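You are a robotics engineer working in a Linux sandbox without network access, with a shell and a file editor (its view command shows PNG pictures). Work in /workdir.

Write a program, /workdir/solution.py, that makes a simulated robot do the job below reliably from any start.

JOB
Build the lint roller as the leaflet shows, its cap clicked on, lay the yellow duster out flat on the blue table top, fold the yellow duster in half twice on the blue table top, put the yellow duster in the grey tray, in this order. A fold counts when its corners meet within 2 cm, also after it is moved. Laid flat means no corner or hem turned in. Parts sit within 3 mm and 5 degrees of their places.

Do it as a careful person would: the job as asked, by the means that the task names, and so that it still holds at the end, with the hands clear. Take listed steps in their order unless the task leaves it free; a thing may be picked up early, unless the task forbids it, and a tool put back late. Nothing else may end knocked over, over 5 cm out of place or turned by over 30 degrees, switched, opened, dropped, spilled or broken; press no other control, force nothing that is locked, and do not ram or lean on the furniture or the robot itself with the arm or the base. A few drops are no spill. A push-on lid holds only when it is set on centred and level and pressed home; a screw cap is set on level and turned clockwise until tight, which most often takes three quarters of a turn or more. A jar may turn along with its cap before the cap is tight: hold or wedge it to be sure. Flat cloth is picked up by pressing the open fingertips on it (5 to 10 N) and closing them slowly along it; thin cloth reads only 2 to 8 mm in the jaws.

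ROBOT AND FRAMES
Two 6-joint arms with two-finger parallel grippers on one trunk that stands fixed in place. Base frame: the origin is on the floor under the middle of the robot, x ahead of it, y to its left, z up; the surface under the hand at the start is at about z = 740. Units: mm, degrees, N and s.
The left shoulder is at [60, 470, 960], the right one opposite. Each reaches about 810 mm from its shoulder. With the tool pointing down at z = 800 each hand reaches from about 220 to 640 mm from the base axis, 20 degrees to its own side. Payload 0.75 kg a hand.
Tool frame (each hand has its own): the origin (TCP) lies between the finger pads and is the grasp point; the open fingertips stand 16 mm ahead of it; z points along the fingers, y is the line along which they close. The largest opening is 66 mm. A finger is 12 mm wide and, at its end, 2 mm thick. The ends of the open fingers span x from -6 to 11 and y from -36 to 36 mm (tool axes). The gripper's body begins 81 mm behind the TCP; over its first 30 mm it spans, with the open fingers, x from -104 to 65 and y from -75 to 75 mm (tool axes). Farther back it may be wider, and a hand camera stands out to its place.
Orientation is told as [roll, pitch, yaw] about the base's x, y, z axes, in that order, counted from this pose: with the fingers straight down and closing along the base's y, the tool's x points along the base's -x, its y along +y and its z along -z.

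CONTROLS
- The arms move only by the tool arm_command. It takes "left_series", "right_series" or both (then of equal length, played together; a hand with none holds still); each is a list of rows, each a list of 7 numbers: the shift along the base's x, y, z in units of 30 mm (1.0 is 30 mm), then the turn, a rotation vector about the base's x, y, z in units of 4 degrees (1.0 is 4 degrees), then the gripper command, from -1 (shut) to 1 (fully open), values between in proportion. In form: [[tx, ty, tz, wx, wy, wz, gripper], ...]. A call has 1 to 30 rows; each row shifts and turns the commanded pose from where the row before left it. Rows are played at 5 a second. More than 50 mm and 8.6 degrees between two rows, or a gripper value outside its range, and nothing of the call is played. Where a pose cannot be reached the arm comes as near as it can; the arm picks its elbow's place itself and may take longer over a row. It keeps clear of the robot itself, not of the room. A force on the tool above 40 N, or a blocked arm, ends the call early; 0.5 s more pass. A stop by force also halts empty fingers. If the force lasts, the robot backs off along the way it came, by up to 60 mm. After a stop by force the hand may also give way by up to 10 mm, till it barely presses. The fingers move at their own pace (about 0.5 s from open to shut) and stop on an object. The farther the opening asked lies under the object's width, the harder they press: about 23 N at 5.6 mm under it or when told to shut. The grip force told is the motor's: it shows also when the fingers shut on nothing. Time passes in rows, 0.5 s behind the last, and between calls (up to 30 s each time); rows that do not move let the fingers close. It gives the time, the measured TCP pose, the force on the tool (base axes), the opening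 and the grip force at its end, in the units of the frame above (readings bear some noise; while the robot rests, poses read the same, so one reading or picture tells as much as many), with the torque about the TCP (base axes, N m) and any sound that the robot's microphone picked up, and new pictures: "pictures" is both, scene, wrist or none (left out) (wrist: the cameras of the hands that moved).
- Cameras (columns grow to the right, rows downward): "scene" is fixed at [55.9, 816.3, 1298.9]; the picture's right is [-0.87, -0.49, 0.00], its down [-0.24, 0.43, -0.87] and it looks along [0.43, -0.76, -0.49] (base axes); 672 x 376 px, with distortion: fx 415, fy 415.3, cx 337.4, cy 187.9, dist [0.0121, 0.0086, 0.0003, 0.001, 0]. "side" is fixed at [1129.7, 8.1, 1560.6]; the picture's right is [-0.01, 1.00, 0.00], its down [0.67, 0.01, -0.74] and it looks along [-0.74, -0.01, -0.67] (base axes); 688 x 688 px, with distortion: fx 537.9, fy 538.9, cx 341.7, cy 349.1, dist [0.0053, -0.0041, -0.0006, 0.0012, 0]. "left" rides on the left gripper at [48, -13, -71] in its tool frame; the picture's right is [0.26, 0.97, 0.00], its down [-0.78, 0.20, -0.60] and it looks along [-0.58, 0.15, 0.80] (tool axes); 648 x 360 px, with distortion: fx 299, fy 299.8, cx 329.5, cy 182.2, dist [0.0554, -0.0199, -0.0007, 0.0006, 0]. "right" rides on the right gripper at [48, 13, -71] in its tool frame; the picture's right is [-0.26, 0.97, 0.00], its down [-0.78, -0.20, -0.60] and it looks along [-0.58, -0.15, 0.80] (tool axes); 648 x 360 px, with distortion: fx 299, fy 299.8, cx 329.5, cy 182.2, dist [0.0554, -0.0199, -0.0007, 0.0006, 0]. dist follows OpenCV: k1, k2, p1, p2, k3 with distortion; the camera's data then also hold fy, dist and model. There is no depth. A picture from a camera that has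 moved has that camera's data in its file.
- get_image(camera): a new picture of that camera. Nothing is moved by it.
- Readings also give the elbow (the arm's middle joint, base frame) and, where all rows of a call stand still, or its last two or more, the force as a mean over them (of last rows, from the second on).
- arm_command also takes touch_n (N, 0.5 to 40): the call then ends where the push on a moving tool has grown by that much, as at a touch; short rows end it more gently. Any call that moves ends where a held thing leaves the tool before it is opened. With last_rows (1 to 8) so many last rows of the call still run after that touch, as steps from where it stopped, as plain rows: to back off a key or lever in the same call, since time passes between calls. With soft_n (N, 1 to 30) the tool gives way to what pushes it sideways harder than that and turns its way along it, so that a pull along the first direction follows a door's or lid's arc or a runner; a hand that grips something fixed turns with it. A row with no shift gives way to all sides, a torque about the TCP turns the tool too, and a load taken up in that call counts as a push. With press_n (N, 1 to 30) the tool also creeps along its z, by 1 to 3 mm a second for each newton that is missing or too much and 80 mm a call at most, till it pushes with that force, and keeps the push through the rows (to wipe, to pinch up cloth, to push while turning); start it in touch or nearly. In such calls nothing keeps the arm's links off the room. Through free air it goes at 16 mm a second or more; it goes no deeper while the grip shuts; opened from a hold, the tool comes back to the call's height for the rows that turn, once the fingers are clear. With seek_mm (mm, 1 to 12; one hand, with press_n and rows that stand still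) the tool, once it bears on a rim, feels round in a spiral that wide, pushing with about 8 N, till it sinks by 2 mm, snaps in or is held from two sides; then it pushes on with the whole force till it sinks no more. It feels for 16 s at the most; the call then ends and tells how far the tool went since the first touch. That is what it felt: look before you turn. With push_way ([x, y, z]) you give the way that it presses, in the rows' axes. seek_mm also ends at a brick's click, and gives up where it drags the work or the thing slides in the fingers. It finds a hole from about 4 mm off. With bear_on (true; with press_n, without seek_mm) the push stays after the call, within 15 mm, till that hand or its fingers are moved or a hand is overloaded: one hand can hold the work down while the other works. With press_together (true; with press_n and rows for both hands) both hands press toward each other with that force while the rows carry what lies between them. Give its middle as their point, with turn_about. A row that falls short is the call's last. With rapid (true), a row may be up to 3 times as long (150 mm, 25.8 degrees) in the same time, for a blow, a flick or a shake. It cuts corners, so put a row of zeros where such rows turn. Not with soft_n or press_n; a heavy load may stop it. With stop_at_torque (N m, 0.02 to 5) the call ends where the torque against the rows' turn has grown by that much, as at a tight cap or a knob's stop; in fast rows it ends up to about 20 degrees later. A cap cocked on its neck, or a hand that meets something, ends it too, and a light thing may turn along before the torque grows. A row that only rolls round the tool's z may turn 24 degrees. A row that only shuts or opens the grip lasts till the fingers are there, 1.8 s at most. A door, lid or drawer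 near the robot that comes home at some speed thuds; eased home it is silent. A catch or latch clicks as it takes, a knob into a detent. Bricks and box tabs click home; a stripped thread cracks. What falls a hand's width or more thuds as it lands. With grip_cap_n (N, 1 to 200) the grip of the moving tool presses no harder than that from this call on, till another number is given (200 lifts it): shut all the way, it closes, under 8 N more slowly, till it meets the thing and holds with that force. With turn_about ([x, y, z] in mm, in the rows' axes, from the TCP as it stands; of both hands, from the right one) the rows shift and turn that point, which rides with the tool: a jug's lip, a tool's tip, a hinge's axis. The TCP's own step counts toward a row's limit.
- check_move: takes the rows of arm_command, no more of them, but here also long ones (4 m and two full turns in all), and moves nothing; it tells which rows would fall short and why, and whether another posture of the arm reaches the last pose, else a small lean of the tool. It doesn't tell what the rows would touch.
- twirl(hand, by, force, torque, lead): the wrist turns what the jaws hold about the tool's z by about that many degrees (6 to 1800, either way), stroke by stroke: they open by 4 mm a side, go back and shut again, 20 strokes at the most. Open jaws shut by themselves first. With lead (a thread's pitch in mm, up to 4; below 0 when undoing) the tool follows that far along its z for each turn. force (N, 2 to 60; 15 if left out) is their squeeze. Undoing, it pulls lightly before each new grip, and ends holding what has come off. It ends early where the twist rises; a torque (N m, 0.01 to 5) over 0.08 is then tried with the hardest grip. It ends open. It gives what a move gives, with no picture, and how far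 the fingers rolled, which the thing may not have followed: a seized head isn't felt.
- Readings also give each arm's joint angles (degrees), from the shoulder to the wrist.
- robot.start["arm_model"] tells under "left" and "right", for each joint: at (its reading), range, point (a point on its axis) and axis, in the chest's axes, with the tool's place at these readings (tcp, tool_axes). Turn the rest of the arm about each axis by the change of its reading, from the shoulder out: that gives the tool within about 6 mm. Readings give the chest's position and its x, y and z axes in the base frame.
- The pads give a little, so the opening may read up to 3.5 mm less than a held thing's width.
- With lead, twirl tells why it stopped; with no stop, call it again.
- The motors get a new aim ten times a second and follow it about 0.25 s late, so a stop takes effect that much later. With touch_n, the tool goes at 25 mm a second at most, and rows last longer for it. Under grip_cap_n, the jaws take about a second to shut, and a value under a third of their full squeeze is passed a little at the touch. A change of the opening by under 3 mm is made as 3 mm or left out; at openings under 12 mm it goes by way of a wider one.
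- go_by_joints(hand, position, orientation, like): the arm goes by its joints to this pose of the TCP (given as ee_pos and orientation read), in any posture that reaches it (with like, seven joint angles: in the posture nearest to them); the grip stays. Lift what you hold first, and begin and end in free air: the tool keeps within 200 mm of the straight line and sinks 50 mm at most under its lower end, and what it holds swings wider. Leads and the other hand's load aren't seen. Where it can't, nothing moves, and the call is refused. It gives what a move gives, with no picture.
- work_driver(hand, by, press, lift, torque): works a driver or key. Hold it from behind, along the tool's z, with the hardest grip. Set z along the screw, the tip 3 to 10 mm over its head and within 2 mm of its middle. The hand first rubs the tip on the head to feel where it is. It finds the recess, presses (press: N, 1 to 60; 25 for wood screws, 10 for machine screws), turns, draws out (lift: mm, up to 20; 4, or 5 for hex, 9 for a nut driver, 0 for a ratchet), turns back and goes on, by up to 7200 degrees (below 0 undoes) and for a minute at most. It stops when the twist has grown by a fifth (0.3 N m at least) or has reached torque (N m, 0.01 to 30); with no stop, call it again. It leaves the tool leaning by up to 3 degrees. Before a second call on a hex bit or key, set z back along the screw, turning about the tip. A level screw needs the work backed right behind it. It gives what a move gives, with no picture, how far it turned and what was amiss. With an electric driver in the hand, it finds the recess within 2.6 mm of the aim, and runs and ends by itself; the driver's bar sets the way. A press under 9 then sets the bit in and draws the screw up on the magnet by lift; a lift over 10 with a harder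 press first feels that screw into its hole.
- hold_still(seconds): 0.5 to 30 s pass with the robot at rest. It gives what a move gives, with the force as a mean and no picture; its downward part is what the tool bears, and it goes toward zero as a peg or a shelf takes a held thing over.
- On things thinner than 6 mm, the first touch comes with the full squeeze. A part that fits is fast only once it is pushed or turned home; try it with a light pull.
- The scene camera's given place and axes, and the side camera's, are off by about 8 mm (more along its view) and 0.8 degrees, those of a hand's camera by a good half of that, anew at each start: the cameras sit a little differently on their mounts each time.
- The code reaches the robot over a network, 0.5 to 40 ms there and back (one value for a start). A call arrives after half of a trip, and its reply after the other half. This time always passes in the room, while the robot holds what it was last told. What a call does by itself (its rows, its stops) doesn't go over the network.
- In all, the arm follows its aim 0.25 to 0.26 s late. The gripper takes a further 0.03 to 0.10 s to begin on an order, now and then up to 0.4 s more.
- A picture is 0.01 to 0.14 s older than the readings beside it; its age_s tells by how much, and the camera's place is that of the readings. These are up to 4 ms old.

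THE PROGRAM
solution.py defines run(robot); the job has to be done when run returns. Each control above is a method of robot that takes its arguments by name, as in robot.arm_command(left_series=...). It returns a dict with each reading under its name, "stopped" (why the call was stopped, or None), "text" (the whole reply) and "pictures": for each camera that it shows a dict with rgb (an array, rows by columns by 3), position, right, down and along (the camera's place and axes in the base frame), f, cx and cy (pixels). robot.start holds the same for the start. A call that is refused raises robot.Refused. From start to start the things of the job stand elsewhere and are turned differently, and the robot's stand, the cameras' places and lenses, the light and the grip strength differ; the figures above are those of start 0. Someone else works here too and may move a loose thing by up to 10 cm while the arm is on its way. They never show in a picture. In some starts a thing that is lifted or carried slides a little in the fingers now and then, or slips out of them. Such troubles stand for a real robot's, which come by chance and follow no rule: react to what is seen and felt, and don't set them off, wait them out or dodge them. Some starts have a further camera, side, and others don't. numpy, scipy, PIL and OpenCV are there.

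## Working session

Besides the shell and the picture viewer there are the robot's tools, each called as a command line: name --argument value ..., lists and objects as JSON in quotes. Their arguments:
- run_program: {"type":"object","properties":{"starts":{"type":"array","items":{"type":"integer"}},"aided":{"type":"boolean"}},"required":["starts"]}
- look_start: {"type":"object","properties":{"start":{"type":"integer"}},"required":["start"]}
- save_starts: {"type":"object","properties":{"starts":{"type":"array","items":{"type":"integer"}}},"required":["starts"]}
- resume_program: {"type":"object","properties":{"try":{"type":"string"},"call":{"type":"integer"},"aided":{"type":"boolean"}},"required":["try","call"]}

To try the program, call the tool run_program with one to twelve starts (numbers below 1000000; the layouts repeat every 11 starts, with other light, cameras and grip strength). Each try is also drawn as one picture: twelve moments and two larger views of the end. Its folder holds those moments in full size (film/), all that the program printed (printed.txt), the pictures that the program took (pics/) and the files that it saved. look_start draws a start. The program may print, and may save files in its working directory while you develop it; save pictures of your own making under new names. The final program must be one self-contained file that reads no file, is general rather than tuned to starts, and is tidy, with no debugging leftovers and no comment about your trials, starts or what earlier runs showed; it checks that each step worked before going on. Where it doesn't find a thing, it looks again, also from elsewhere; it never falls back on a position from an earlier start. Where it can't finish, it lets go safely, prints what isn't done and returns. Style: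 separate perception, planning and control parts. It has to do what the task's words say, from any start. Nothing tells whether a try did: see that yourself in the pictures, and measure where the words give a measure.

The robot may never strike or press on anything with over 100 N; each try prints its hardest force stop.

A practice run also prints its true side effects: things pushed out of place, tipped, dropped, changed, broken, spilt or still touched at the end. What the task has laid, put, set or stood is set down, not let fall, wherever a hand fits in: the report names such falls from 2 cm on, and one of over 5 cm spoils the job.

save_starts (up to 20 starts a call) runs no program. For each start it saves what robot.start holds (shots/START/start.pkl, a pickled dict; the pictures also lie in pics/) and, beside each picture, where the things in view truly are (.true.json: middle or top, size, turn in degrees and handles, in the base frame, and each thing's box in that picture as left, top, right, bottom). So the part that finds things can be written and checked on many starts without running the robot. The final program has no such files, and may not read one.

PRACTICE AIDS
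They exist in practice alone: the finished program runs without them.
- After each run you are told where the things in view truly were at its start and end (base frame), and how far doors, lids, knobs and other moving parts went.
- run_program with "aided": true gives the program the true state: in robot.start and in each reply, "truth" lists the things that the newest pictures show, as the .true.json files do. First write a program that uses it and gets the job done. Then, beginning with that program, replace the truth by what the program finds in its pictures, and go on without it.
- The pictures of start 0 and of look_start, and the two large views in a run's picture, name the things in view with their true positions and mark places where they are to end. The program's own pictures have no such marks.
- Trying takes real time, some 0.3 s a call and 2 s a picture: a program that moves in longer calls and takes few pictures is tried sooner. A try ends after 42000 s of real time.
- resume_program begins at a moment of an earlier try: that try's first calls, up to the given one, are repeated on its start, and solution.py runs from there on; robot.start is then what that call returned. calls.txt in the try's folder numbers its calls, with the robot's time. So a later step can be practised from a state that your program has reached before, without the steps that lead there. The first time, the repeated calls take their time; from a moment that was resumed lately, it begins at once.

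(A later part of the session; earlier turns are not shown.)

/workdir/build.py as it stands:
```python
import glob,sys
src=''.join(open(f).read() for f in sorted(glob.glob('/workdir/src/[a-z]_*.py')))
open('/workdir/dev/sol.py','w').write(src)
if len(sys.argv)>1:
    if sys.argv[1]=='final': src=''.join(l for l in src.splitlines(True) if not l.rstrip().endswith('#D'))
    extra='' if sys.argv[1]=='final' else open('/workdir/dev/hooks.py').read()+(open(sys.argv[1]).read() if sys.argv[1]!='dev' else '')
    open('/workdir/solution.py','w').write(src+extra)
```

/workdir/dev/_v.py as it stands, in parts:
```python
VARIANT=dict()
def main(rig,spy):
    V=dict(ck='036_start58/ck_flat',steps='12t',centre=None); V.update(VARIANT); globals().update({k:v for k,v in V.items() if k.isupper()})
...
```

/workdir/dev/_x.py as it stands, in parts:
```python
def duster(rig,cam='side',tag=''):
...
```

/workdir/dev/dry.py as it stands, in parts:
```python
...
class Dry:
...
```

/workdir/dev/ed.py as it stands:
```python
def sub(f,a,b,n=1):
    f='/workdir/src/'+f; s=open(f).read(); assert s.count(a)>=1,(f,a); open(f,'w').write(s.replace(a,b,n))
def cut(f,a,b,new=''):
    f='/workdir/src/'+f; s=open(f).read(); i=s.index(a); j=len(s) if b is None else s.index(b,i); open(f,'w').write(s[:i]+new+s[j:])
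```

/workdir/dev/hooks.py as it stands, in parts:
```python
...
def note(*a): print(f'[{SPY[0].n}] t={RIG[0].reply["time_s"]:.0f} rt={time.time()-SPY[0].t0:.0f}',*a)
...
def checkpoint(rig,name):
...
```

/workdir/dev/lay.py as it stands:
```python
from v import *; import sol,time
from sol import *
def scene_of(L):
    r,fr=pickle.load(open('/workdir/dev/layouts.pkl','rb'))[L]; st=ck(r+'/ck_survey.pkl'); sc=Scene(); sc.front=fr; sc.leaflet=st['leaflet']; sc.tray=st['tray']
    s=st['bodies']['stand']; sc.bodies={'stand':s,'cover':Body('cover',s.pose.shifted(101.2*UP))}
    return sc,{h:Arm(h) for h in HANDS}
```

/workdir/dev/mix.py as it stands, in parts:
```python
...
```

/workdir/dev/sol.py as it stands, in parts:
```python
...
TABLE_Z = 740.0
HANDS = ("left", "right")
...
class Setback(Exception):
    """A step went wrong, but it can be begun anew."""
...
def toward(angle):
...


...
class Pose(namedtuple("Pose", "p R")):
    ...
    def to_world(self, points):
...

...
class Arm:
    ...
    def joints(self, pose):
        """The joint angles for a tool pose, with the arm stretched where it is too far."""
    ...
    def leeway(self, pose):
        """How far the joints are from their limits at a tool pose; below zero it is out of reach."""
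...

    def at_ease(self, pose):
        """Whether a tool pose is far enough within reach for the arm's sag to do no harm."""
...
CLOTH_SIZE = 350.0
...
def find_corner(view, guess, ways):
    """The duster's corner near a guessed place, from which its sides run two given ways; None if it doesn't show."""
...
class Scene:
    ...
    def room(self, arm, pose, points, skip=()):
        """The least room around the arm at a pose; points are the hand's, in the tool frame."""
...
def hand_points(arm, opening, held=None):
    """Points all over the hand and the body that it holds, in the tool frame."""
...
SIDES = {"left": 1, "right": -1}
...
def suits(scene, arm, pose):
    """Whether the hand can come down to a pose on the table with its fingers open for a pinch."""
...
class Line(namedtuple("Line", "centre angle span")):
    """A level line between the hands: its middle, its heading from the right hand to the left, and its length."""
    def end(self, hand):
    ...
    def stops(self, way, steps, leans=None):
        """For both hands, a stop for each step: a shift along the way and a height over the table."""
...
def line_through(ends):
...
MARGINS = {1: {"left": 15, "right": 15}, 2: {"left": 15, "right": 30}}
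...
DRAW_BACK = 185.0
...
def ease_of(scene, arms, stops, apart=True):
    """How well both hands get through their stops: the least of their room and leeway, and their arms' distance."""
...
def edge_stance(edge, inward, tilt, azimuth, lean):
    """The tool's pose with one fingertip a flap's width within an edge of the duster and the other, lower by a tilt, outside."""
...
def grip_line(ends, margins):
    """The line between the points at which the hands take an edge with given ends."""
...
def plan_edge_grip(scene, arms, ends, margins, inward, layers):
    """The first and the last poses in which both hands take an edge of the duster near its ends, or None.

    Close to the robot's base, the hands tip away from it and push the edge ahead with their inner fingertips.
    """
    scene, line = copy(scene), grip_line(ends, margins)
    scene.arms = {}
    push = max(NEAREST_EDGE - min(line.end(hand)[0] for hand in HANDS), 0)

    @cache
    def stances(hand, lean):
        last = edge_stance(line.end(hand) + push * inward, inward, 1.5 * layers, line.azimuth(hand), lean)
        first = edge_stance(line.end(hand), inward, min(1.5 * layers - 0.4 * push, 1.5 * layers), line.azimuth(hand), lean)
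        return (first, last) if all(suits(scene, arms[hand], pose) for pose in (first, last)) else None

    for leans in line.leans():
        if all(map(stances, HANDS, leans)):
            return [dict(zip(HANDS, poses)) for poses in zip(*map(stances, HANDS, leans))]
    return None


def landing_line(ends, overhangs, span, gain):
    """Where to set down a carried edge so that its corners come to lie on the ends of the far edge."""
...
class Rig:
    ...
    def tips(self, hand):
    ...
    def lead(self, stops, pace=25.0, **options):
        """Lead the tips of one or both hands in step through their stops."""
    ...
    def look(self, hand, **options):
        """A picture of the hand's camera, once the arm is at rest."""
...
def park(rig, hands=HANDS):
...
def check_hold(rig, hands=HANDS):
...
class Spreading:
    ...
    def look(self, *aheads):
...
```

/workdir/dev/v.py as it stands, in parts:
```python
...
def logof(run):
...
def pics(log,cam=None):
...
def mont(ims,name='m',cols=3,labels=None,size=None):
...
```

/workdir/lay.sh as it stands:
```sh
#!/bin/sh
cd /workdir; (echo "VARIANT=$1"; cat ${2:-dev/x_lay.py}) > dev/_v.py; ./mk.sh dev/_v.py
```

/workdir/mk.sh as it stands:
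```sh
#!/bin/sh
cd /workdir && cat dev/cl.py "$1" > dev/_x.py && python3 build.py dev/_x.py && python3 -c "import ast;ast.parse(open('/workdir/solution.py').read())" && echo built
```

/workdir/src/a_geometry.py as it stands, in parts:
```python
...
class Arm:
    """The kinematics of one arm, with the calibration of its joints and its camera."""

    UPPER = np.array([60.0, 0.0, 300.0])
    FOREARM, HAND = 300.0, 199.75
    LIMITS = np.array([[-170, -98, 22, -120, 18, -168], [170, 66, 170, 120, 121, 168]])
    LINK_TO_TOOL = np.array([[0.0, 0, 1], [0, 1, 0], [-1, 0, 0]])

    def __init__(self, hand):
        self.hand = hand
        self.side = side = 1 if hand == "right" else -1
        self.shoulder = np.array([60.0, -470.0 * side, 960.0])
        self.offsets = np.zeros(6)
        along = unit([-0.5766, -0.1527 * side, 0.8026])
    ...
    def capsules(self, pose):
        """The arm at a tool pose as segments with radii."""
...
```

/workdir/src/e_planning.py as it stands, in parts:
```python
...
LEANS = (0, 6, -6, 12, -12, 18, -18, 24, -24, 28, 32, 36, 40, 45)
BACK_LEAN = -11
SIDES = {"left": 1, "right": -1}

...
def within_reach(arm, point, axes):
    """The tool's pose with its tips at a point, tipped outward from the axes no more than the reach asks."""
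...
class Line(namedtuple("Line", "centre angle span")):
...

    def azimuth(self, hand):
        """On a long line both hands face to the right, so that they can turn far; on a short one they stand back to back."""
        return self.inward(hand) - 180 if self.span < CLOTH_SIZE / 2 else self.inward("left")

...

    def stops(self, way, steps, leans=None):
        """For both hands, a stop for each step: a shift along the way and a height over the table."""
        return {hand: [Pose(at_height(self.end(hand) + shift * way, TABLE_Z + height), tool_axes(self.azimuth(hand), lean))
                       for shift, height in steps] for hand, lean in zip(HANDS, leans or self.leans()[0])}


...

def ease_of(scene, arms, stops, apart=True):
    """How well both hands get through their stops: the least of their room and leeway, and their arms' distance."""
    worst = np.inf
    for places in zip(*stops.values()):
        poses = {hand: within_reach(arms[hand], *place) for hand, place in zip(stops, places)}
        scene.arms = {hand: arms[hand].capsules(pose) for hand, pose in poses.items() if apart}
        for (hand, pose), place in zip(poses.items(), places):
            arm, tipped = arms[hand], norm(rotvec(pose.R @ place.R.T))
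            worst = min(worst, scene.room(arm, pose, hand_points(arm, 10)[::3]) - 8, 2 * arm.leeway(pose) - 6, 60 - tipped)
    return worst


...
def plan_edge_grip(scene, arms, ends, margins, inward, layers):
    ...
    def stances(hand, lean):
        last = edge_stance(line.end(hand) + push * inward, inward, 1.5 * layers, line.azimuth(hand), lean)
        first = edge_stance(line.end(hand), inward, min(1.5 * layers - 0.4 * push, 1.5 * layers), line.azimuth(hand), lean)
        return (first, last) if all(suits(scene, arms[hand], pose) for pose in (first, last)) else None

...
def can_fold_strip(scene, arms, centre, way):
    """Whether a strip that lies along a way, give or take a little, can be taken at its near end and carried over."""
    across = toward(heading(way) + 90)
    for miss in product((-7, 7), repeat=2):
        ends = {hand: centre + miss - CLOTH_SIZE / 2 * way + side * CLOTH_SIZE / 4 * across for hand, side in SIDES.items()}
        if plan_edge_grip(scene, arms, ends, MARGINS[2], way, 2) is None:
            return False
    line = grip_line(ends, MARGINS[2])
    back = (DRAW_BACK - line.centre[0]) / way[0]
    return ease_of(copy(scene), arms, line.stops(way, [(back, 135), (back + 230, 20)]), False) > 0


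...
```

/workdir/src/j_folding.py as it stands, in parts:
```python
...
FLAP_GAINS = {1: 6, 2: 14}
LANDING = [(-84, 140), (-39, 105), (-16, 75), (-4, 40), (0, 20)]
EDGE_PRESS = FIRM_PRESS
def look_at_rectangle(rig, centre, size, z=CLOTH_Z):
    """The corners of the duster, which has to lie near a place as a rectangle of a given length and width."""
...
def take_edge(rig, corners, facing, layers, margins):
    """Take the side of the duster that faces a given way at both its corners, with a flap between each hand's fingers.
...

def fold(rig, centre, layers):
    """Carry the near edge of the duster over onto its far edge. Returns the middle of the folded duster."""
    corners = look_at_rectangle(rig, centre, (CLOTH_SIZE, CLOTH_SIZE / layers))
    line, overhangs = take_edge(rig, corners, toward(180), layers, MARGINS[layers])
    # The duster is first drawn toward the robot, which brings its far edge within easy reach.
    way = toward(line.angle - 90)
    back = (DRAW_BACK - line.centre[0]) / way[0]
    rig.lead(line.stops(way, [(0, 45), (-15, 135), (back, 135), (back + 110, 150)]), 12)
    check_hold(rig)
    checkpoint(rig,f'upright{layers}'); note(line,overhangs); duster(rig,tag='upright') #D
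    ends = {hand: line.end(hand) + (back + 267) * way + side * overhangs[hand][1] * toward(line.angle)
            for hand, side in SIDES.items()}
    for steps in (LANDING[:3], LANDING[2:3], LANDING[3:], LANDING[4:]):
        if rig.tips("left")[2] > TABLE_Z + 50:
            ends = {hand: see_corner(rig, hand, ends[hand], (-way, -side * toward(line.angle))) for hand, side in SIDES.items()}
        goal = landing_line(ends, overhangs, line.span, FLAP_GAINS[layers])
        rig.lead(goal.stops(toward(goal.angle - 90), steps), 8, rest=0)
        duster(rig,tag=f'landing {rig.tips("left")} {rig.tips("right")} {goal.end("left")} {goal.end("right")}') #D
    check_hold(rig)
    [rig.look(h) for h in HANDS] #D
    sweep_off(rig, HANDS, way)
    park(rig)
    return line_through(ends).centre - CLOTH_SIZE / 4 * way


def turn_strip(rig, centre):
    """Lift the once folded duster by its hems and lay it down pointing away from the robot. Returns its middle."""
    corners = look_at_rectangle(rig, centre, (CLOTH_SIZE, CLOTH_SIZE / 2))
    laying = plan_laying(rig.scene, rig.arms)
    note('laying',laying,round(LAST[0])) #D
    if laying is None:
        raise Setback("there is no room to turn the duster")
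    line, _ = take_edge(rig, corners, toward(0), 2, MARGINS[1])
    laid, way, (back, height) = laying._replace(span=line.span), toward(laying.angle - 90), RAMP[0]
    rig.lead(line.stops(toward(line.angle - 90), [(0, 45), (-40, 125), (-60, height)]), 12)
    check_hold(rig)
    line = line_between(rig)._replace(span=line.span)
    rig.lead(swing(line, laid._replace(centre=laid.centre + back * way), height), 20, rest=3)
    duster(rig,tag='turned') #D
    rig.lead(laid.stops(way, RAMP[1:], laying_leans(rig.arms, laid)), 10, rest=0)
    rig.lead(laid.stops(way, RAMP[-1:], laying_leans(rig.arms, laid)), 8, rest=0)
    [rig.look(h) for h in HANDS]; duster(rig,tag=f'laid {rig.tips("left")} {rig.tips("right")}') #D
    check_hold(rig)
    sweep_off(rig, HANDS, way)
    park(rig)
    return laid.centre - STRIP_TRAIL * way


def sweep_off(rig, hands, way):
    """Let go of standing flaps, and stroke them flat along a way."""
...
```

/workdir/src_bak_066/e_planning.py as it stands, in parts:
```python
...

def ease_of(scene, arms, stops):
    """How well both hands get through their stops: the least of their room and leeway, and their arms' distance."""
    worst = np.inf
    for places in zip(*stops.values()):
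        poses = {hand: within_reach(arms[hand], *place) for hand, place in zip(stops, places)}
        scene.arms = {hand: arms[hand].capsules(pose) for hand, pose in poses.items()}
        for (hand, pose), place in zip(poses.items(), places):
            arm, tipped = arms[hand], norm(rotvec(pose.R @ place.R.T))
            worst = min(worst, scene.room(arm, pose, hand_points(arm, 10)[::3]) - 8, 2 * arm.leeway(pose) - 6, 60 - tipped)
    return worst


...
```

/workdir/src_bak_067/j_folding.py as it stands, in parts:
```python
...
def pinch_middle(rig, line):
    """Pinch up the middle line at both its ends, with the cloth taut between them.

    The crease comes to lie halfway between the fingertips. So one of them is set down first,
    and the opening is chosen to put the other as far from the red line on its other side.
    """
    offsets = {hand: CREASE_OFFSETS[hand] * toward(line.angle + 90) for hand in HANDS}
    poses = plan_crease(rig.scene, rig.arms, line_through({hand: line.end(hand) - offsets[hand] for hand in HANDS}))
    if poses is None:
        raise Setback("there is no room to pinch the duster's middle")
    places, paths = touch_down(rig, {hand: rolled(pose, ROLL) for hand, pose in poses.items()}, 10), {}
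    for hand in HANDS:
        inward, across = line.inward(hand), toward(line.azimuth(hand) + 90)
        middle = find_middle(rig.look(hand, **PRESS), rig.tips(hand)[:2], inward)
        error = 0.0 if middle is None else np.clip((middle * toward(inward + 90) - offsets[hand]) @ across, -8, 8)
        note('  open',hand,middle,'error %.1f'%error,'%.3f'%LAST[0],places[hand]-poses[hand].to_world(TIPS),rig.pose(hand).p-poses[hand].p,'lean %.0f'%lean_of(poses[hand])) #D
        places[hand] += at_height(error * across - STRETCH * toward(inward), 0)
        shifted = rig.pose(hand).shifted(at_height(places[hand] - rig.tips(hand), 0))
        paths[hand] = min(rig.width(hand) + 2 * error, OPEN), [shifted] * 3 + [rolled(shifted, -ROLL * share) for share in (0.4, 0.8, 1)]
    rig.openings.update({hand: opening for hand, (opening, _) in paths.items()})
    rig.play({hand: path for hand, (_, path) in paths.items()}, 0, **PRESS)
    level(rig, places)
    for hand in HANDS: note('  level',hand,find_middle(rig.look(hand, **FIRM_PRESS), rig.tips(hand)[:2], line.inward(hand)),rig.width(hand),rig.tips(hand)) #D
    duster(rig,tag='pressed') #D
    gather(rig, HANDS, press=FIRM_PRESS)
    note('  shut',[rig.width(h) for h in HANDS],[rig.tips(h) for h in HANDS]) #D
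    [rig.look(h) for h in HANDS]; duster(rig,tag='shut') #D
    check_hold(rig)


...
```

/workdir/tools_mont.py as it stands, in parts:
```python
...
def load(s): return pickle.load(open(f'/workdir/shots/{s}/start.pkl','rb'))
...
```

```bash
cd /workdir/dev && cat > t51.py <<'EOF'
from dry import *
d=Dry(3); d.scene.arms={}
for h in HANDS:
  for x in (225,245,262):
    print(h,x,end=': ')
    for y in ((20,-10,-30,-50,-70,-90,-110) if h=='left' else (-110,-140,-170,-200,-230)):
        arm=d.arms[h]; p=edge_stance(np.array([x,y]),toward(0),3-0.4*max(258-x,0),90*SIDES[h],-11)
        print(y,suits(d.scene,arm,p),arm.at_ease(p),round(arm.leeway(p)),round(d.scene.room(arm,p,hand_points(arm,44))),end=' | ')
    print()
for y in (0,-20,-40,-60,-80):
    line=Line(np.array([0,y-65.]),90,130)
    print(y,[round(ease_of(copy(d.scene),d.arms,line.stops(toward(0),[s]),False)) for s in ((185,135),(415,20))])
EOF
python3 t51.py
```

```text
left 225: 20 True True 26 7 | -10 True True 23 7 | -30 True True 20 7 | -50 True True 17 7 | -70 True True 13 7 | -90 True True 9 7 | -110 True True 4 7 | 
left 245: 20 True True 20 6 | -10 True True 20 6 | -30 True True 18 6 | -50 True True 16 6 | -70 True True 14 6 | -90 True True 10 6 | -110 True True 5 6 | 
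left 262: 20 True True 17 14 | -10 True True 15 14 | -30 True True 14 14 | -50 True True 13 14 | -70 True True 11 14 | -90 True True 10 14 | -110 True True 5 14 | 
right 225: -110 True True 18 7 | -140 True True 16 7 | -170 True True 14 7 | -200 True True 13 7 | -230 True True 11 7 | 
right 245: -110 True True 11 6 | -140 True True 8 6 | -170 True True 6 6 | -200 True True 4 6 | -230 False True 3 6 | 
right 262: -110 True True 7 14 | -140 True True 4 14 | -170 False True 2 14 | -200 False True 0 14 | -230 False True -2 11 | 
0 [7, 18]
-20 [5, 10]
-40 [3, 3]
-60 [1, 2]
-80 [0, 1]
```

```bash
cd /workdir && python3 - <<'EOF'
import sys; sys.path.insert(0,'dev')
from ed import *
J='j_folding.py'; E='e_planning.py'
sub(E,'min(1.5 * layers - 0.4 * push, 1.5 * layers)','1.5 * layers - 2.8 * np.sqrt(push)')
cut(E,'    def azimuth(self, hand):','    def stops(self','''    def azimuth(self):
        """On a long line both hands face to the right, so that they can turn far; on a short one, to the left."""
        return self.angle + 180 * (self.span > CLOTH_SIZE / 2)

    def leans(self):
        """Pairs of leans for the left and the right hand that keep them apart, the best first."""
        return sorted(product(LEANS, repeat=2), key=norm) if self.span > CLOTH_SIZE / 2 else [(-11, 18)]

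''')
s=open('src/'+E).read().replace('.azimuth(hand)','.azimuth()').replace('BACK_LEAN = -11\n',''); open('src/'+E,'w').write(s)
sub(E,'[(back, 135), (back + 230, 20)]), False)','[(back, 135), (back + 230, 20)]))')
sub(E,'def ease_of(scene, arms, stops, apart=True):','def ease_of(scene, arms, stops):'); sub(E,' in poses.items() if apart}',' in poses.items()}')
EOF
python3 build.py && cd dev && python3 dry3.py 0 1 2 5 7 9; python3 - <<'EOF'
from dry import *
d=Dry(3)
for ll,lr in ((-11,18),(-11,24),(-14,22),(-8,24),(-6,28)):
    line=Line(np.array([400,-100.]),90,128); P={h:within_reach(d.arms[h],*s[0]) for h,s in line.stops(toward(0),[(0,20)],(ll,lr)).items()}
    a,b=(P[h].to_world(hand_points(d.arms[h],44)) for h in HANDS)
    from scipy.spatial import cKDTree
    print(ll,lr,round(cKDTree(a).query(b)[0].min()),round(ease_of(copy(d.scene),d.arms,line.stops(toward(0),[(0,20)],(ll,lr)))))
EOF
```

```text
L 0 front 194.0 ground 226 -48 traygap 38 others 49
   near [14, 14, 2, 2]   near-8 [16, 16, 2, 2]   hem [3, 3, 3, 3]  carry ease 22
   laying (array([486., -19.]), 156, [0, 45]) -33 8.4s
   tilts [[15, 11, 1, 0, 0], [45, 45, 45, 45, 58]] swing ease 33
L 1 front 240.0 ground 260 0 traygap 38 others 56
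   near [2, 2, 2, 2]   near-8 [5, 5, 2, 2]   hem [3, 3, 3, 3]  carry ease 14
   laying (array([486., -19.]), 156, [0, 45]) -33 3.7s
   tilts [[15, 11, 1, 0, 0], [45, 45, 45, 45, 58]] swing ease 33
L 2 front 244.0 ground 264 -58 traygap 32 others 32
   near [2, 2, 2, 2]   near-8 [2, 2, 2, 2]   hem [3, 3, 3, 3]  carry ease 20
   laying (array([486., -19.]), 156, [0, 45]) -33 6.0s
   tilts [[15, 11, 1, 0, 0], [45, 45, 45, 45, 58]] swing ease 33
L 5 front 174.0 ground 226 -28 traygap 14 others 15
   near [14, 14, 2, 2]   near-8 [16, 16, 2, 2]   hem [3, 3, 3, 3]  carry ease 9
   laying (array([486., -19.]), 156, [0, 45]) -33 5.6s
   tilts [[15, 11, 1, 0, 0], [45, 45, 45, 45, 58]] swing ease 33
L 7 front 196.0 ground 226 -152 traygap 38 others 17
   near [14, 14, 2, 2]   near-8 [16, 16, 2, 2]   hem [12, 3, 12, 3]  carry ease 3
   laying None -999 5.4s
L 9 front 198.0 ground 226 -104 traygap 38 others 36
   near [14, 14, 2, 2]   near-8 [16, 16, 2, 2]   hem [3, 3, 3, 3]  carry ease 8
   laying None -999 9.6s
-11 18 25 8
-11 24 40 8
-14 22 37 13
-8 24 38 3
-6 28 47 3
```

```bash
cd /workdir/dev && cat > t51.py <<'EOF'
from dry import *
d=Dry(3); d.scene.arms={}
for ang in (0,-12):
 way=toward(ang); across=toward(ang+90)
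 for x in (400,420,440):
  print(ang,x,end=': ')
  for y in (-100,-125,-150,-175):
    centre=np.array([x,y]); ends={h:centre-175*way+s*87.5*across for h,s in SIDES.items()}
    line=grip_line(ends,MARGINS[2]); back=(DRAW_BACK-line.centre[0])/way[0]
    print(y,plan_edge_grip(d.scene,d.arms,ends,MARGINS[2],way,2) is not None,[round(ease_of(copy(d.scene),d.arms,line.stops(way,[s]))) for s in ((back,135),(back+230,20))],[round(d.arms[h].leeway(within_reach(d.arms[h],*s[0]))) for h,s in line.stops(way,[(back,135)]).items()],end=' | ')
  print()
EOF
python3 t51.py
```

```text
0 400: -100 False [4, 7] [5, 19] | -125 False [2, 2] [4, 19] | -150 False [0, 1] [3, 20] | -175 False [-2, -1] [2, 20] | 
0 420: -100 False [4, 7] [5, 19] | -125 False [2, 2] [4, 19] | -150 False [0, 1] [3, 20] | -175 False [-2, -1] [2, 20] | 
0 440: -100 False [4, 7] [5, 19] | -125 False [2, 2] [4, 19] | -150 False [0, 1] [3, 20] | -175 False [-2, -1] [2, 20] | 
-12 400: -100 False [19, 2] [23, 18] | -125 False [19, 2] [22, 17] | -150 False [19, 0] [21, 17] | -175 False [19, -2] [19, 16] | 
-12 420: -100 False [19, 3] [24, 18] | -125 False [19, 2] [22, 17] | -150 False [19, 0] [21, 17] | -175 False [19, -1] [19, 16] | 
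-12 440: -100 False [19, 3] [24, 18] | -125 False [19, 2] [22, 17] | -150 False [19, 1] [21, 17] | -175 False [19, -1] [20, 16] | 
```

```bash
cd /workdir && python3 - <<'EOF'
import sys; sys.path.insert(0,'dev')
from ed import *
E='e_planning.py'
cut(E,'    @cache\n    def stances','    for leans in line.leans():','''    @cache
    def stances(hand, lean):
        last = edge_stance(line.end(hand) + push * inward, inward, 1.5 * layers, line.azimuth(), lean)
        firsts = (edge_stance(line.end(hand), inward, 1.5 * layers - less, line.azimuth(), lean) for less in range(0, 28, 3))
        if suits(scene, arms[hand], last):
            return next(((first, last) for first in firsts if suits(scene, arms[hand], first)), None)
        return None

''')
EOF
python3 build.py; cd dev; grep -n "def azimuth" -A8 sol.py; cat > t52.py <<'EOF'
from dry import *
d=Dry(3); d.scene.arms={}
for h,y,lean in (('left',-40,-11),('right',-170,18)):
    arm=d.arms[h]; p=edge_stance(np.array([265,y]),toward(0),3,90,lean)
    print(y,suits(d.scene,arm,p),arm.at_ease(p),round(arm.leeway(p)),round(d.scene.room(arm,p,hand_points(arm,44))))
ends={'left':np.array([265,-25.]),'right':np.array([265,-200.])}; print(grip_line(ends,MARGINS[2]),grip_line(ends,MARGINS[2]).leans(),plan_edge_grip(d.scene,d.arms,ends,MARGINS[2],toward(0),2))
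EOF
python3 t52.py; python3 t51.py
```

```text
1230:    def azimuth(self):
1231-        """On a long line both hands face to the right, so that they can turn far; on a short one, to the left."""
1232-        return self.angle + 180 * (self.span > CLOTH_SIZE / 2)
1233-
1234-    def leans(self):
1235-        """Pairs of leans for the left and the right hand that keep them apart, the best first."""
1236-        return sorted(product(LEANS, repeat=2), key=norm) if self.span > CLOTH_SIZE / 2 else [(-11, 18)]
1237-
1238-    def stops(self, way, steps, leans=None):
-40 True True 14 17
-170 False True -3 17
Line(centre=array([ 265., -105.]), angle=np.float64(90.0), span=np.float64(130.0)) [(-11, 18)] None
0 400: -100 False [4, 7] [5, 19] | -125 False [2, 2] [4, 19] | -150 False [0, 1] [3, 20] | -175 False [-2, -1] [2, 20] | 
0 420: -100 False [4, 7] [5, 19] | -125 False [2, 2] [4, 19] | -150 False [0, 1] [3, 20] | -175 False [-2, -1] [2, 20] | 
0 440: -100 False [4, 7] [5, 19] | -125 False [2, 2] [4, 19] | -150 False [0, 1] [3, 20] | -175 False [-2, -1] [2, 20] | 
-12 400: -100 False [19, 2] [23, 18] | -125 False [19, 2] [22, 17] | -150 False [19, 0] [21, 17] | -175 False [19, -2] [19, 16] | 
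-12 420: -100 False [19, 3] [24, 18] | -125 False [19, 2] [22, 17] | -150 False [19, 0] [21, 17] | -175 False [19, -1] [19, 16] | 
-12 440: -100 False [19, 3] [24, 18] | -125 False [19, 2] [22, 17] | -150 False [19, 1] [21, 17] | -175 False [19, -1] [20, 16] | 
```

```bash
cd /workdir/dev; cat > t52.py <<'EOF'
from dry import *
d=Dry(3); d.scene.arms={}; arm=d.arms['right']
for x,y in ((265,-130),(265,-170),(265,-210),(290,-170),(290,-210),(235,-220),(235,-320)):
  print(x,y,[(az,lean,arm.joints(edge_stance(np.array([x,y]),toward(0),3,az,lean)).round().astype(int).tolist()) for az,lean in ((90,18),(-90,-11),(-90,0))])
print(arm.LIMITS)
EOF
python3 t52.py; python3 - <<'EOF'
import pickle,glob
s=pickle.load(open(sorted(glob.glob('/workdir/shots/*/start.pkl'))[0],'rb'))
for j in s['arm_model']['right']['joints'] if 'joints' in s['arm_model']['right'] else s['arm_model']['right'].items(): print(j)
EOF
```

```text
265 -130 [(90, 18, [54, 27, 122, 29, 17, -64]), (-90, -11, [55, 27, 119, 10, 24, 137]), (-90, 0, [59, 31, 110, -4, 38, 152])]
265 -170 [(90, 18, [49, 23, 129, 39, 15, -78]), (-90, -11, [51, 24, 126, 13, 20, 129]), (-90, 0, [55, 27, 119, -5, 33, 149])]
265 -210 [(90, 18, [44, 21, 135, 50, 14, -94]), (-90, -11, [47, 21, 133, 19, 17, 119]), (-90, 0, [51, 23, 126, -5, 29, 146])]
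290 -170 [(90, 18, [46, 25, 125, 36, 18, -78]), (-90, -11, [48, 26, 122, 14, 22, 126]), (-90, 0, [52, 28, 115, -4, 35, 146])]
290 -210 [(90, 18, [41, 22, 131, 44, 17, -92]), (-90, -11, [43, 23, 129, 18, 20, 116]), (-90, 0, [48, 25, 122, -4, 31, 142])]
235 -220 [(90, 18, [47, 18, 141, 63, 11, -104]), (-90, -11, [50, 18, 139, 21, 14, 120]), (-90, 0, [55, 20, 132, -6, 26, 150])]
235 -320 [(90, 18, [27, 13, 154, 82, 15, -145]), (-90, -11, [31, 13, 152, 49, 11, 73]), (-90, 0, [40, 13, 147, -7, 17, 136])]
[[-170  -98   22 -120   18 -168]
 [ 170   66  170  120  121  168]]
('at', [53.9, 25.86, 0.0, 61.08, 0.04, 94.46, 53.51])
('range', [[-175.0, 175.0], [-104.0, 70.0], [0.0, 0.0], [2.0, 178.0], [-175.0, 175.0], [-105.0, 126.0], [-175.0, 175.0]])
('point', [[60.0, -470.0, -48.1], [60.0, -470.0, 0.0], [60.0, -470.0, 0.0], [168.7, -321.0, 244.0], [286.3, -159.6, 254.7], [345.2, -78.9, 260.0], [343.6, -80.9, 155.3]])
('axis', [[0.0, 0.0, 1.0], [-0.808, 0.5891, 0.0], [0.0, 0.0, 0.0], [-0.808, 0.5891, 0.0], [0.5883, 0.8069, 0.0534], [-0.8081, 0.5891, 0.0006], [-0.0149, -0.0193, -0.9997]])
('slides', [False, False, False, False, False, False, False])
('tcp', [342.3, -82.8, 60.3])
('tool_axes', [[-0.9999, -0.0059, 0.0142], [-0.0062, 0.9998, -0.0192], [-0.0141, -0.0193, -0.9997]])
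```

```bash
cd /workdir && python3 - <<'EOF'
import sys; sys.path.insert(0,'dev')
from ed import *
J='j_folding.py'; E='e_planning.py'
cut(E,'    def azimuth(self):','    def stops(self','''    def azimuth(self, hand):
        """On a long line both hands face to the right, so that they can turn far; on a short one they stand back to back."""
        return self.angle + 180 * (self.span > CLOTH_SIZE / 2 or hand == "right")

    def leans(self):
        """Pairs of leans for the left and the right hand that keep them apart, the best first."""
        if self.span > CLOTH_SIZE / 2:
            return sorted(product(LEANS, repeat=2), key=norm)
        return [(-10 - more, -8 + more) for more in (0, 4, -4, 8)]

''')
s=open('src/'+E).read().replace('.azimuth()','.azimuth(hand)'); open('src/'+E,'w').write(s)
sub(E,'return ease_of(copy(scene), arms, line.stops(way, [(back, 135), (back + 230, 20)])) > 0','return ease_of(copy(scene), arms, line.stops(way, [(back, 135), (back + 230, 20)]), False) > 0')
sub(E,'def ease_of(scene, arms, stops):','def ease_of(scene, arms, stops, apart=True):'); sub(E,'arms[hand].capsules(pose) for hand, pose in poses.items()}','arms[hand].capsules(pose) for hand, pose in poses.items() if apart}')
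sub('a_geometry.py','-120, 18, -168]','-120, 15, -168]')
EOF
python3 build.py && cd dev && python3 dry3.py 0 1 2 4 5 7 9
```

```text
L 0 front 194.0 ground 226 -48 traygap 38 others 49
   near [8, 8, 2, 2]   near-8 [8, 8, 2, 2]   hem [3, 3, 3, 3]  carry ease 22
   laying (array([405., -71.]), 174, [0, 24]) -1 9.2s
   tilts [[41, 36, 22, 5, 0], [24, 24, 24, 24, 24]] swing ease 19
L 1 front 240.0 ground 260 0 traygap 38 others 56
   near [2, 2, 2, 2]   near-8 [2, 2, 2, 2]   hem [3, 3, 3, 3]  carry ease 14
   laying (array([418., -38.]), 180, [0, 40]) -16 7.0s
   tilts [[39, 34, 20, 2, 0], [40, 40, 40, 40, 40]] swing ease 21
L 2 front 244.0 ground 264 -58 traygap 32 others 32
   near [2, 2, 2, 2]   near-8 [2, 2, 2, 2]   hem [3, 3, 3, 3]  carry ease 20
   laying (array([430., -78.]), 180, [8, 32]) -4 6.1s
   tilts [[53, 48, 33, 16, 8], [32, 32, 32, 32, 32]] swing ease 8
L 4 front 198.0 ground 226 0 traygap 38 others -3
   near [8, 8, 2, 2]   near-8 [8, 8, 2, 2]   hem [3, 3, 3, 3]  carry ease 14
   laying (array([400., -38.]), 180, [0, 32]) -5 11.0s
   tilts [[37, 33, 19, 1, 0], [32, 32, 32, 32, 32]] swing ease 23
L 5 front 174.0 ground 226 -28 traygap 14 others 15
   near [8, 8, 2, 2]   near-8 [8, 8, 2, 2]   hem [3, 3, 3, 3]  carry ease 9
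   laying (array([400., -46.]), 180, [0, 32]) -5 12.7s
   tilts [[40, 35, 21, 3, 0], [32, 32, 32, 32, 32]] swing ease 20
L 7 front 196.0 ground 226 -152 traygap 38 others 17
   near [8, 8, 2, 2]   near-8 [8, 8, 2, 2]   hem [12, 3, 12, 3]  carry ease 3
   laying (array([400., -86.]), 180, [4, 20]) 0 11.5s
   tilts [[52, 47, 32, 14, 4], [20, 20, 20, 20, 20]] swing ease 8
L 9 front 198.0 ground 226 -104 traygap 38 others 36
   near [8, 8, 2, 2]   near-8 [8, 8, 2, 2]   hem [3, 3, 3, 3]  carry ease 8
   laying (array([405., -79.]), 174, [0, 20]) 0 5.2s
   tilts [[43, 38, 25, 7, 0], [20, 20, 20, 20, 20]] swing ease 17
```

```bash
cd /workdir && ./lay.sh "dict()" dev/x_n1.py
```

```text
built
```

resume_program --try "036_start58" --call 703 --aided true

```text
start 58: the program ran to its end; ended at 1131 s after 46 calls; force stops 0; side effects: lr duster is still touched; picture: runs/068_start58/film.png
truly, at the start (base frame, mm): roller drum middle [322.0, 168.0, 784.0], turned -48.0 degrees; bearing ring middle [306.0, 338.0, 746.0], turned -147.0 degrees; fresh lint roll middle [402.0, 222.0, 790.0], turned 15.0 degrees; roller cover middle [610.0, 371.0, 802.0], turned -35.0 degrees; roller end cap middle [212.0, 192.0, 749.0], turned 137.0 degrees; yellow duster middle [517.0, -117.0, 762.0], its own corners [[605.0, -31.0, 768.0], [506.0, -91.0, 741.0], [398.0, -151.0, 741.0], [585.0, -128.0, 768.0]], 20% lying open; blue table top top [560.0, -45.0, 740.0], turned -90.0 degrees; tray top [390.0, -390.0, 744.0], turned -90.0 degrees; lint roller handle middle [490.0, 225.0, 849.0], turned -90.0 degrees
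truly, at the end (base frame, mm): roller cover middle [488.0, 224.0, 903.0], turned 15.0 degrees; yellow duster middle [333.0, -44.0, 785.0], its own corners [[463.0, 127.0, 745.0], [448.0, -220.0, 743.0], [296.0, -218.0, 886.0], [308.0, 128.0, 901.0]], 50% lying open; blue table top top [560.0, -45.0, 740.0], turned -90.0 degrees; tray top [390.0, -390.0, 744.0], turned -90.0 degrees; lint roller handle middle [489.0, 225.0, 849.0], turned -90.0 degrees; grey tray middle [390.0, -390.0, 755.0], turned -90.0 degrees
```

```bash
cd /workdir && python3 dev/mix.py left:0/8,right:3/11,side:1/9 6
```

```text
[711] RECT (350.0, 350.0) sides [348.5 351.3 354.9 357.3] faults [1.8 4. ] [[582, 126, 746], [574, -223, 743], [222, -223, 741], [229, 133, 741]] top 749.0
[711] GAPS [349. 352. 353. 356. 496. 501.]
[713]   corner left [229.4 132.2] [226.8 128.2]
[715]   corner right [ 220.3 -225.1] [ 216.2 -227.5]
[724] pinned [238.1 111.7 745. ] [[582, 126, 746], [574, -223, 743], [221, -222, 741], [229, 130, 742]] top 749.0
[736] level left 2.0:-53:6 1.5:17:5 2.0:-47:5 2.2:-44:5 2.2:-37:5 2.4:-38:5 2.2:-39:5 2.4:-43:4 2.5:-47:3 2.1:-38:2
[736] level right 2.4:-51:8 1.7:-11:8 2.2:-36:7 1.9:-45:5 1.6:11:3 1.5:22:1 1.6:7:0 1.6:10:0 1.6:10:0 1.6:13:1
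[737]   corner left [268.1 127.7] [265.6 126.7]
[738]   corner right [ 257.6 -228. ] [ 253.5 -230. ]
[738]   overhangs {'left': ([33.9, 12.6]), 'right': ([34.2, 14.3])} span 330
[739] pressed [277.3 113.7 742. ] [[582, 126, 746], [574, -223, 743], [262, -227, 741], [268, 132, 741]] top 756.0
[741]   gathered [2.3, 2.6] [([292. , 124.5, 742. ]), ([ 278.5, -220.4,  741.2])]
[745] shut [293.4 128.3 750.4] [[584, 126, 745], [574, -223, 743], [287, -220, 754], [295, 132, 766]] top 767.0
[746] checkpoint upright1
[746] Line(centre=([287.3, -45.6]), angle=(87.98858408061511), span=(330.12247958283933)) {'left': ([33.9, 12.6]), 'right': ([34.2, 14.3])}
[747] upright [[463, 127, 745], [448, -220, 743], [296, -218, 886], [308, 129, 901]] top 902.0
[748]   corner left [458.1 126.1] [465.4 121.8]
[749]   corner right [ 445.5 -230.7] None
[749] SETBACK a corner of the duster doesn't show
```

View /workdir/view/m.png

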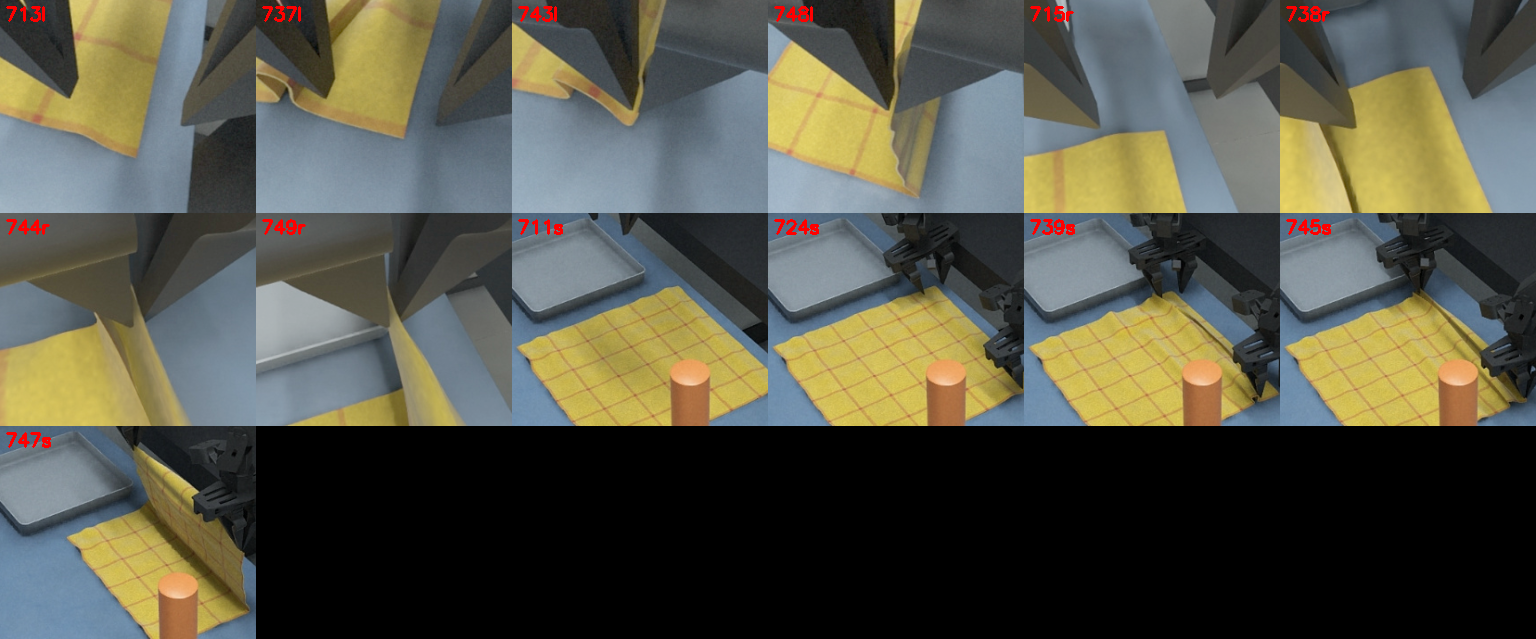

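```bash
cd /workdir && cat > dev/full.py <<'EOF'
import sys,glob; sys.path.insert(0,'/workdir/dev')
from v import *
run=sys.argv[3] if len(sys.argv)>3 else sorted(glob.glob('/workdir/runs/*'))[-1].split('/')[-1]
log=logof(run); want=sys.argv[1].split(','); cols=int(sys.argv[2]); ims=[]; lab=[]
for k in ('left','right','side','scene'):
    for i,c,p in pics(log,k):
        name=f'{log[i]["n"]}{c[0] if c!="scene" else "c"}'
        if name in want and name not in lab:
            im=np.asarray(p['rgb']); im=(255*(im[::-1,::-1]/255.)**0.7).astype(np.uint8) if c in('left','right') else im[150:450,80:620] if c=='side' else im
            ims.append(im); lab.append(name)
w=1540//cols; mont(ims,cols=cols,labels=lab,size=(w,w*5//9))
EOF
python3 dev/full.py 743l,744r,748l,749r 2
```

```text
(no output)
```

View /workdir/view/m.png

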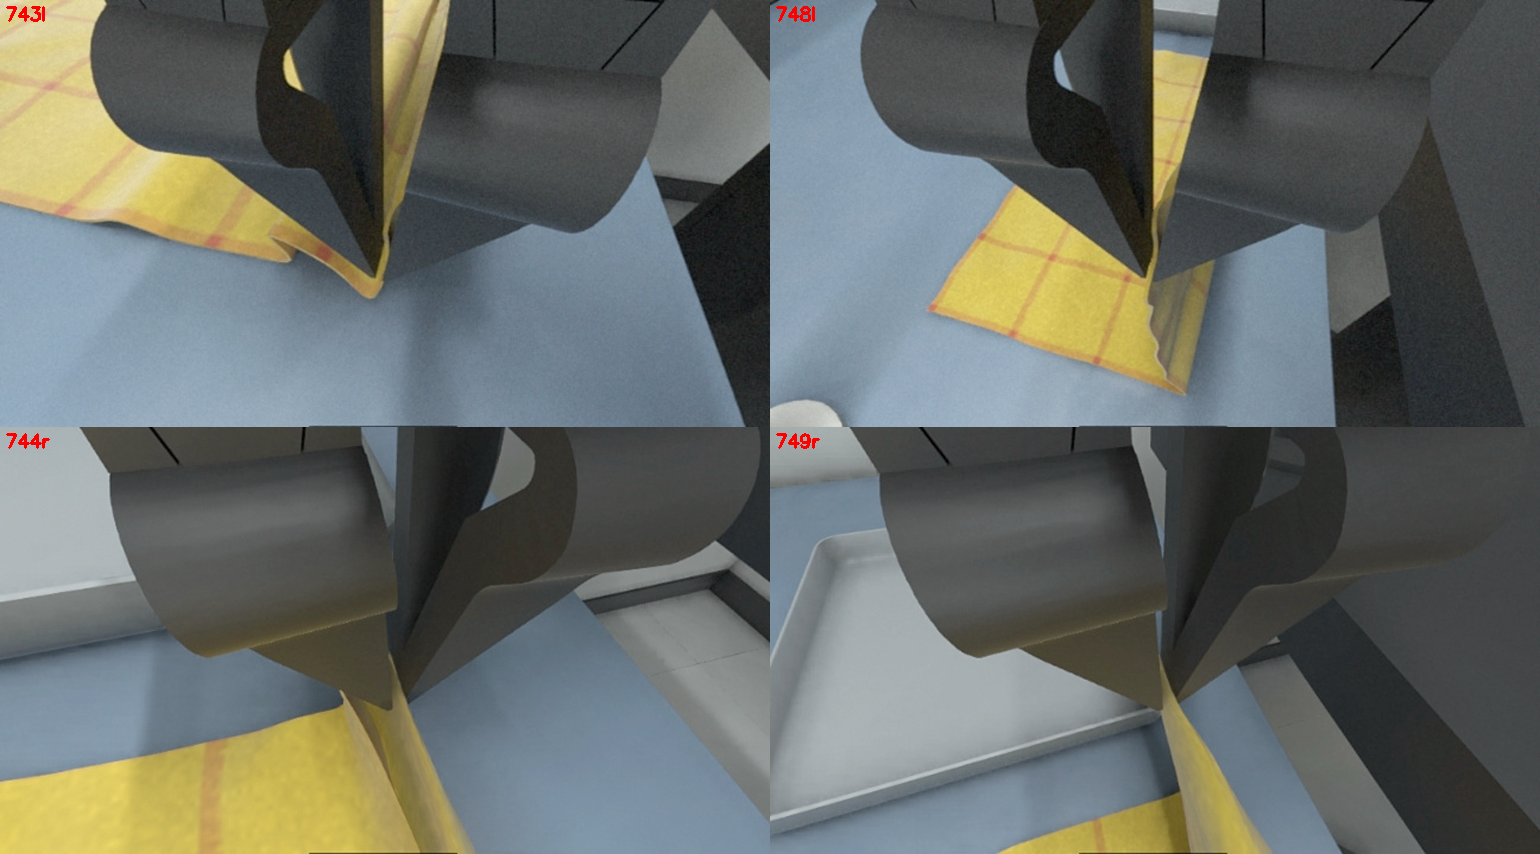

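```bash
cd /workdir && python3 - <<'EOF'
import sys; sys.path.insert(0,'dev')
from ed import *
J='j_folding.py'
cut(J,'def fold(rig','def turn_strip','''def lay_on(rig, line, overhangs, ends, gain):
    """Bring the carried edge down on the far edge, whose ends are roughly known, and let go. Returns them as seen."""
    way, seen = toward(line.angle - 90), set()
    for step in LANDING:
        for hand, side in SIDES.items() if rig.tips("left")[2] > TABLE_Z + 30 else ():
            corner = find_corner(rig.look(hand), ends[hand], (-way, -side * toward(line.angle)))
            note('  far corner',hand,ends[hand],corner) #D
            if corner is not None:
                ends.update({other: ends[other] + corner - ends[hand] for other in {hand} | (set(HANDS) - seen)})
                seen.add(hand)
        goal = landing_line(ends, overhangs, line.span, gain)
        rig.lead(goal.stops(toward(goal.angle - 90), [step]), 8, rest=0)
        duster(rig,tag=f'landing {rig.tips("left")} {rig.tips("right")}') #D
    rig.lead(goal.stops(toward(goal.angle - 90), LANDING[-1:]), 8, rest=0)
    duster(rig,tag=f'landed {rig.tips("left")} {rig.tips("right")} {goal.end("left")} {goal.end("right")}') #D
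    check_hold(rig)
    [rig.look(h) for h in HANDS] #D
    sweep_off(rig, HANDS, way)
    park(rig)
    if "left" not in seen:
        raise Setback("the duster's far corners don't show")
    return ends


def fold(rig, centre, layers):
    """Carry the near edge of the duster over onto its far edge. Returns the middle of the folded duster."""
    corners = look_at_rectangle(rig, centre, (CLOTH_SIZE, CLOTH_SIZE / layers))
    line, overhangs = take_edge(rig, corners, toward(180), layers, MARGINS[layers])
    # The duster is first drawn toward the robot, which brings its far edge within easy reach.
    way = toward(line.angle - 90)
    back = (DRAW_BACK - line.centre[0]) / way[0]
    rig.lead(line.stops(way, [(0, 45), (-15, 135), (back, 135), (back + 110, 150)]), 12)
    check_hold(rig)
    checkpoint(rig,f'upright{layers}'); note(line,overhangs); duster(rig,tag='upright') #D
    ends = {hand: line.end(hand) + (back + 267) * way + side * overhangs[hand][1] * toward(line.angle)
            for hand, side in SIDES.items()}
    return line_through(lay_on(rig, line, overhangs, ends, FLAP_GAINS[layers])).centre - CLOTH_SIZE / 4 * way


''')
sub(J,'LANDING = [(-84, 140), (-39, 105), (-16, 75), (-4, 40), (0, 20)]','LANDING = [(-84, 140), (-39, 105), (-16, 75), (-5, 45), (0, 20)]')
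EOF
./lay.sh "dict()" dev/x_n1.py
```

```text
built
```

resume_program --try "036_start58" --call 703 --aided true

```text
start 58: the simulator could not run this start; take another
```

```bash
cd /workdir && python3 dev/mix.py left:7/,right:9/,side:9/ 8
```

```text
[711] RECT (350.0, 350.0) sides [349.3 351.1 354.3 357.7] faults [2.2 4.4] [[582, 126, 746], [574, -223, 743], [222, -223, 741], [229, 133, 741]] top 749.0
[711] GAPS [349. 352. 353. 356. 496. 501.]
[713]   corner left [229.2 132.6] [227.1 128.6]
[715]   corner right [ 220.6 -225.1] [ 216.5 -227. ]
[723] pinned [238.4 110.9 745.2] [[582, 126, 746], [574, -223, 743], [221, -222, 741], [229, 130, 742]] top 749.0
[732] level left 1.9:-51:6 1.5:11:6 1.6:-17:6 1.4:47:3 1.5:1:1 1.5:1:1 1.5:3:1 1.6:2:1
[732] level right 2.2:-27:10 2.2:-33:10 1.7:-18:7 0.7:58:2 1.2:29:3 1.2:37:3 1.5:28:3 1.6:13:2
[733]   corner left [268.1 128.1] [267.1 127.1]
[734]   corner right [ 257.6 -227.5] [ 254.  -230.5]
[734]   overhangs {'left': ([33.5, 13.5]), 'right': ([33.5, 11.9])} span 332
[735] pressed [278.5 113.1 741.5] [[582, 126, 746], [574, -223, 743], [261, -228, 741], [269, 131, 741]] top 755.0
[737]   gathered [1.7, 1.7] [([295. , 115.1, 741.8]), ([ 276. , -218.7,  741.4])]
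[741] shut [301.3 124.2 748.2] [[586, 126, 745], [574, -223, 743], [286, -220, 768], [303, 125, 765]] top 768.0
Traceback (most recent call last):
  File "/workdir/dev/mix.py", line 5, in <module>
    log=logof(run); ims=[]; lab=[]; kinds=sys.argv[1].split(','); cols=int(sys.argv[2]); w=1540//cols
  File "/workdir/dev/v.py", line 7, in logof
    log=pickle.load(open(glob.glob(f'/workdir/runs/{run}*/log.pkl')[0],'rb'))
                         ~~~~~~~~~~~~~~~~~~~~~~~~~~~~~~~~~~~~~~~~~~^^^
IndexError: list index out of range
```

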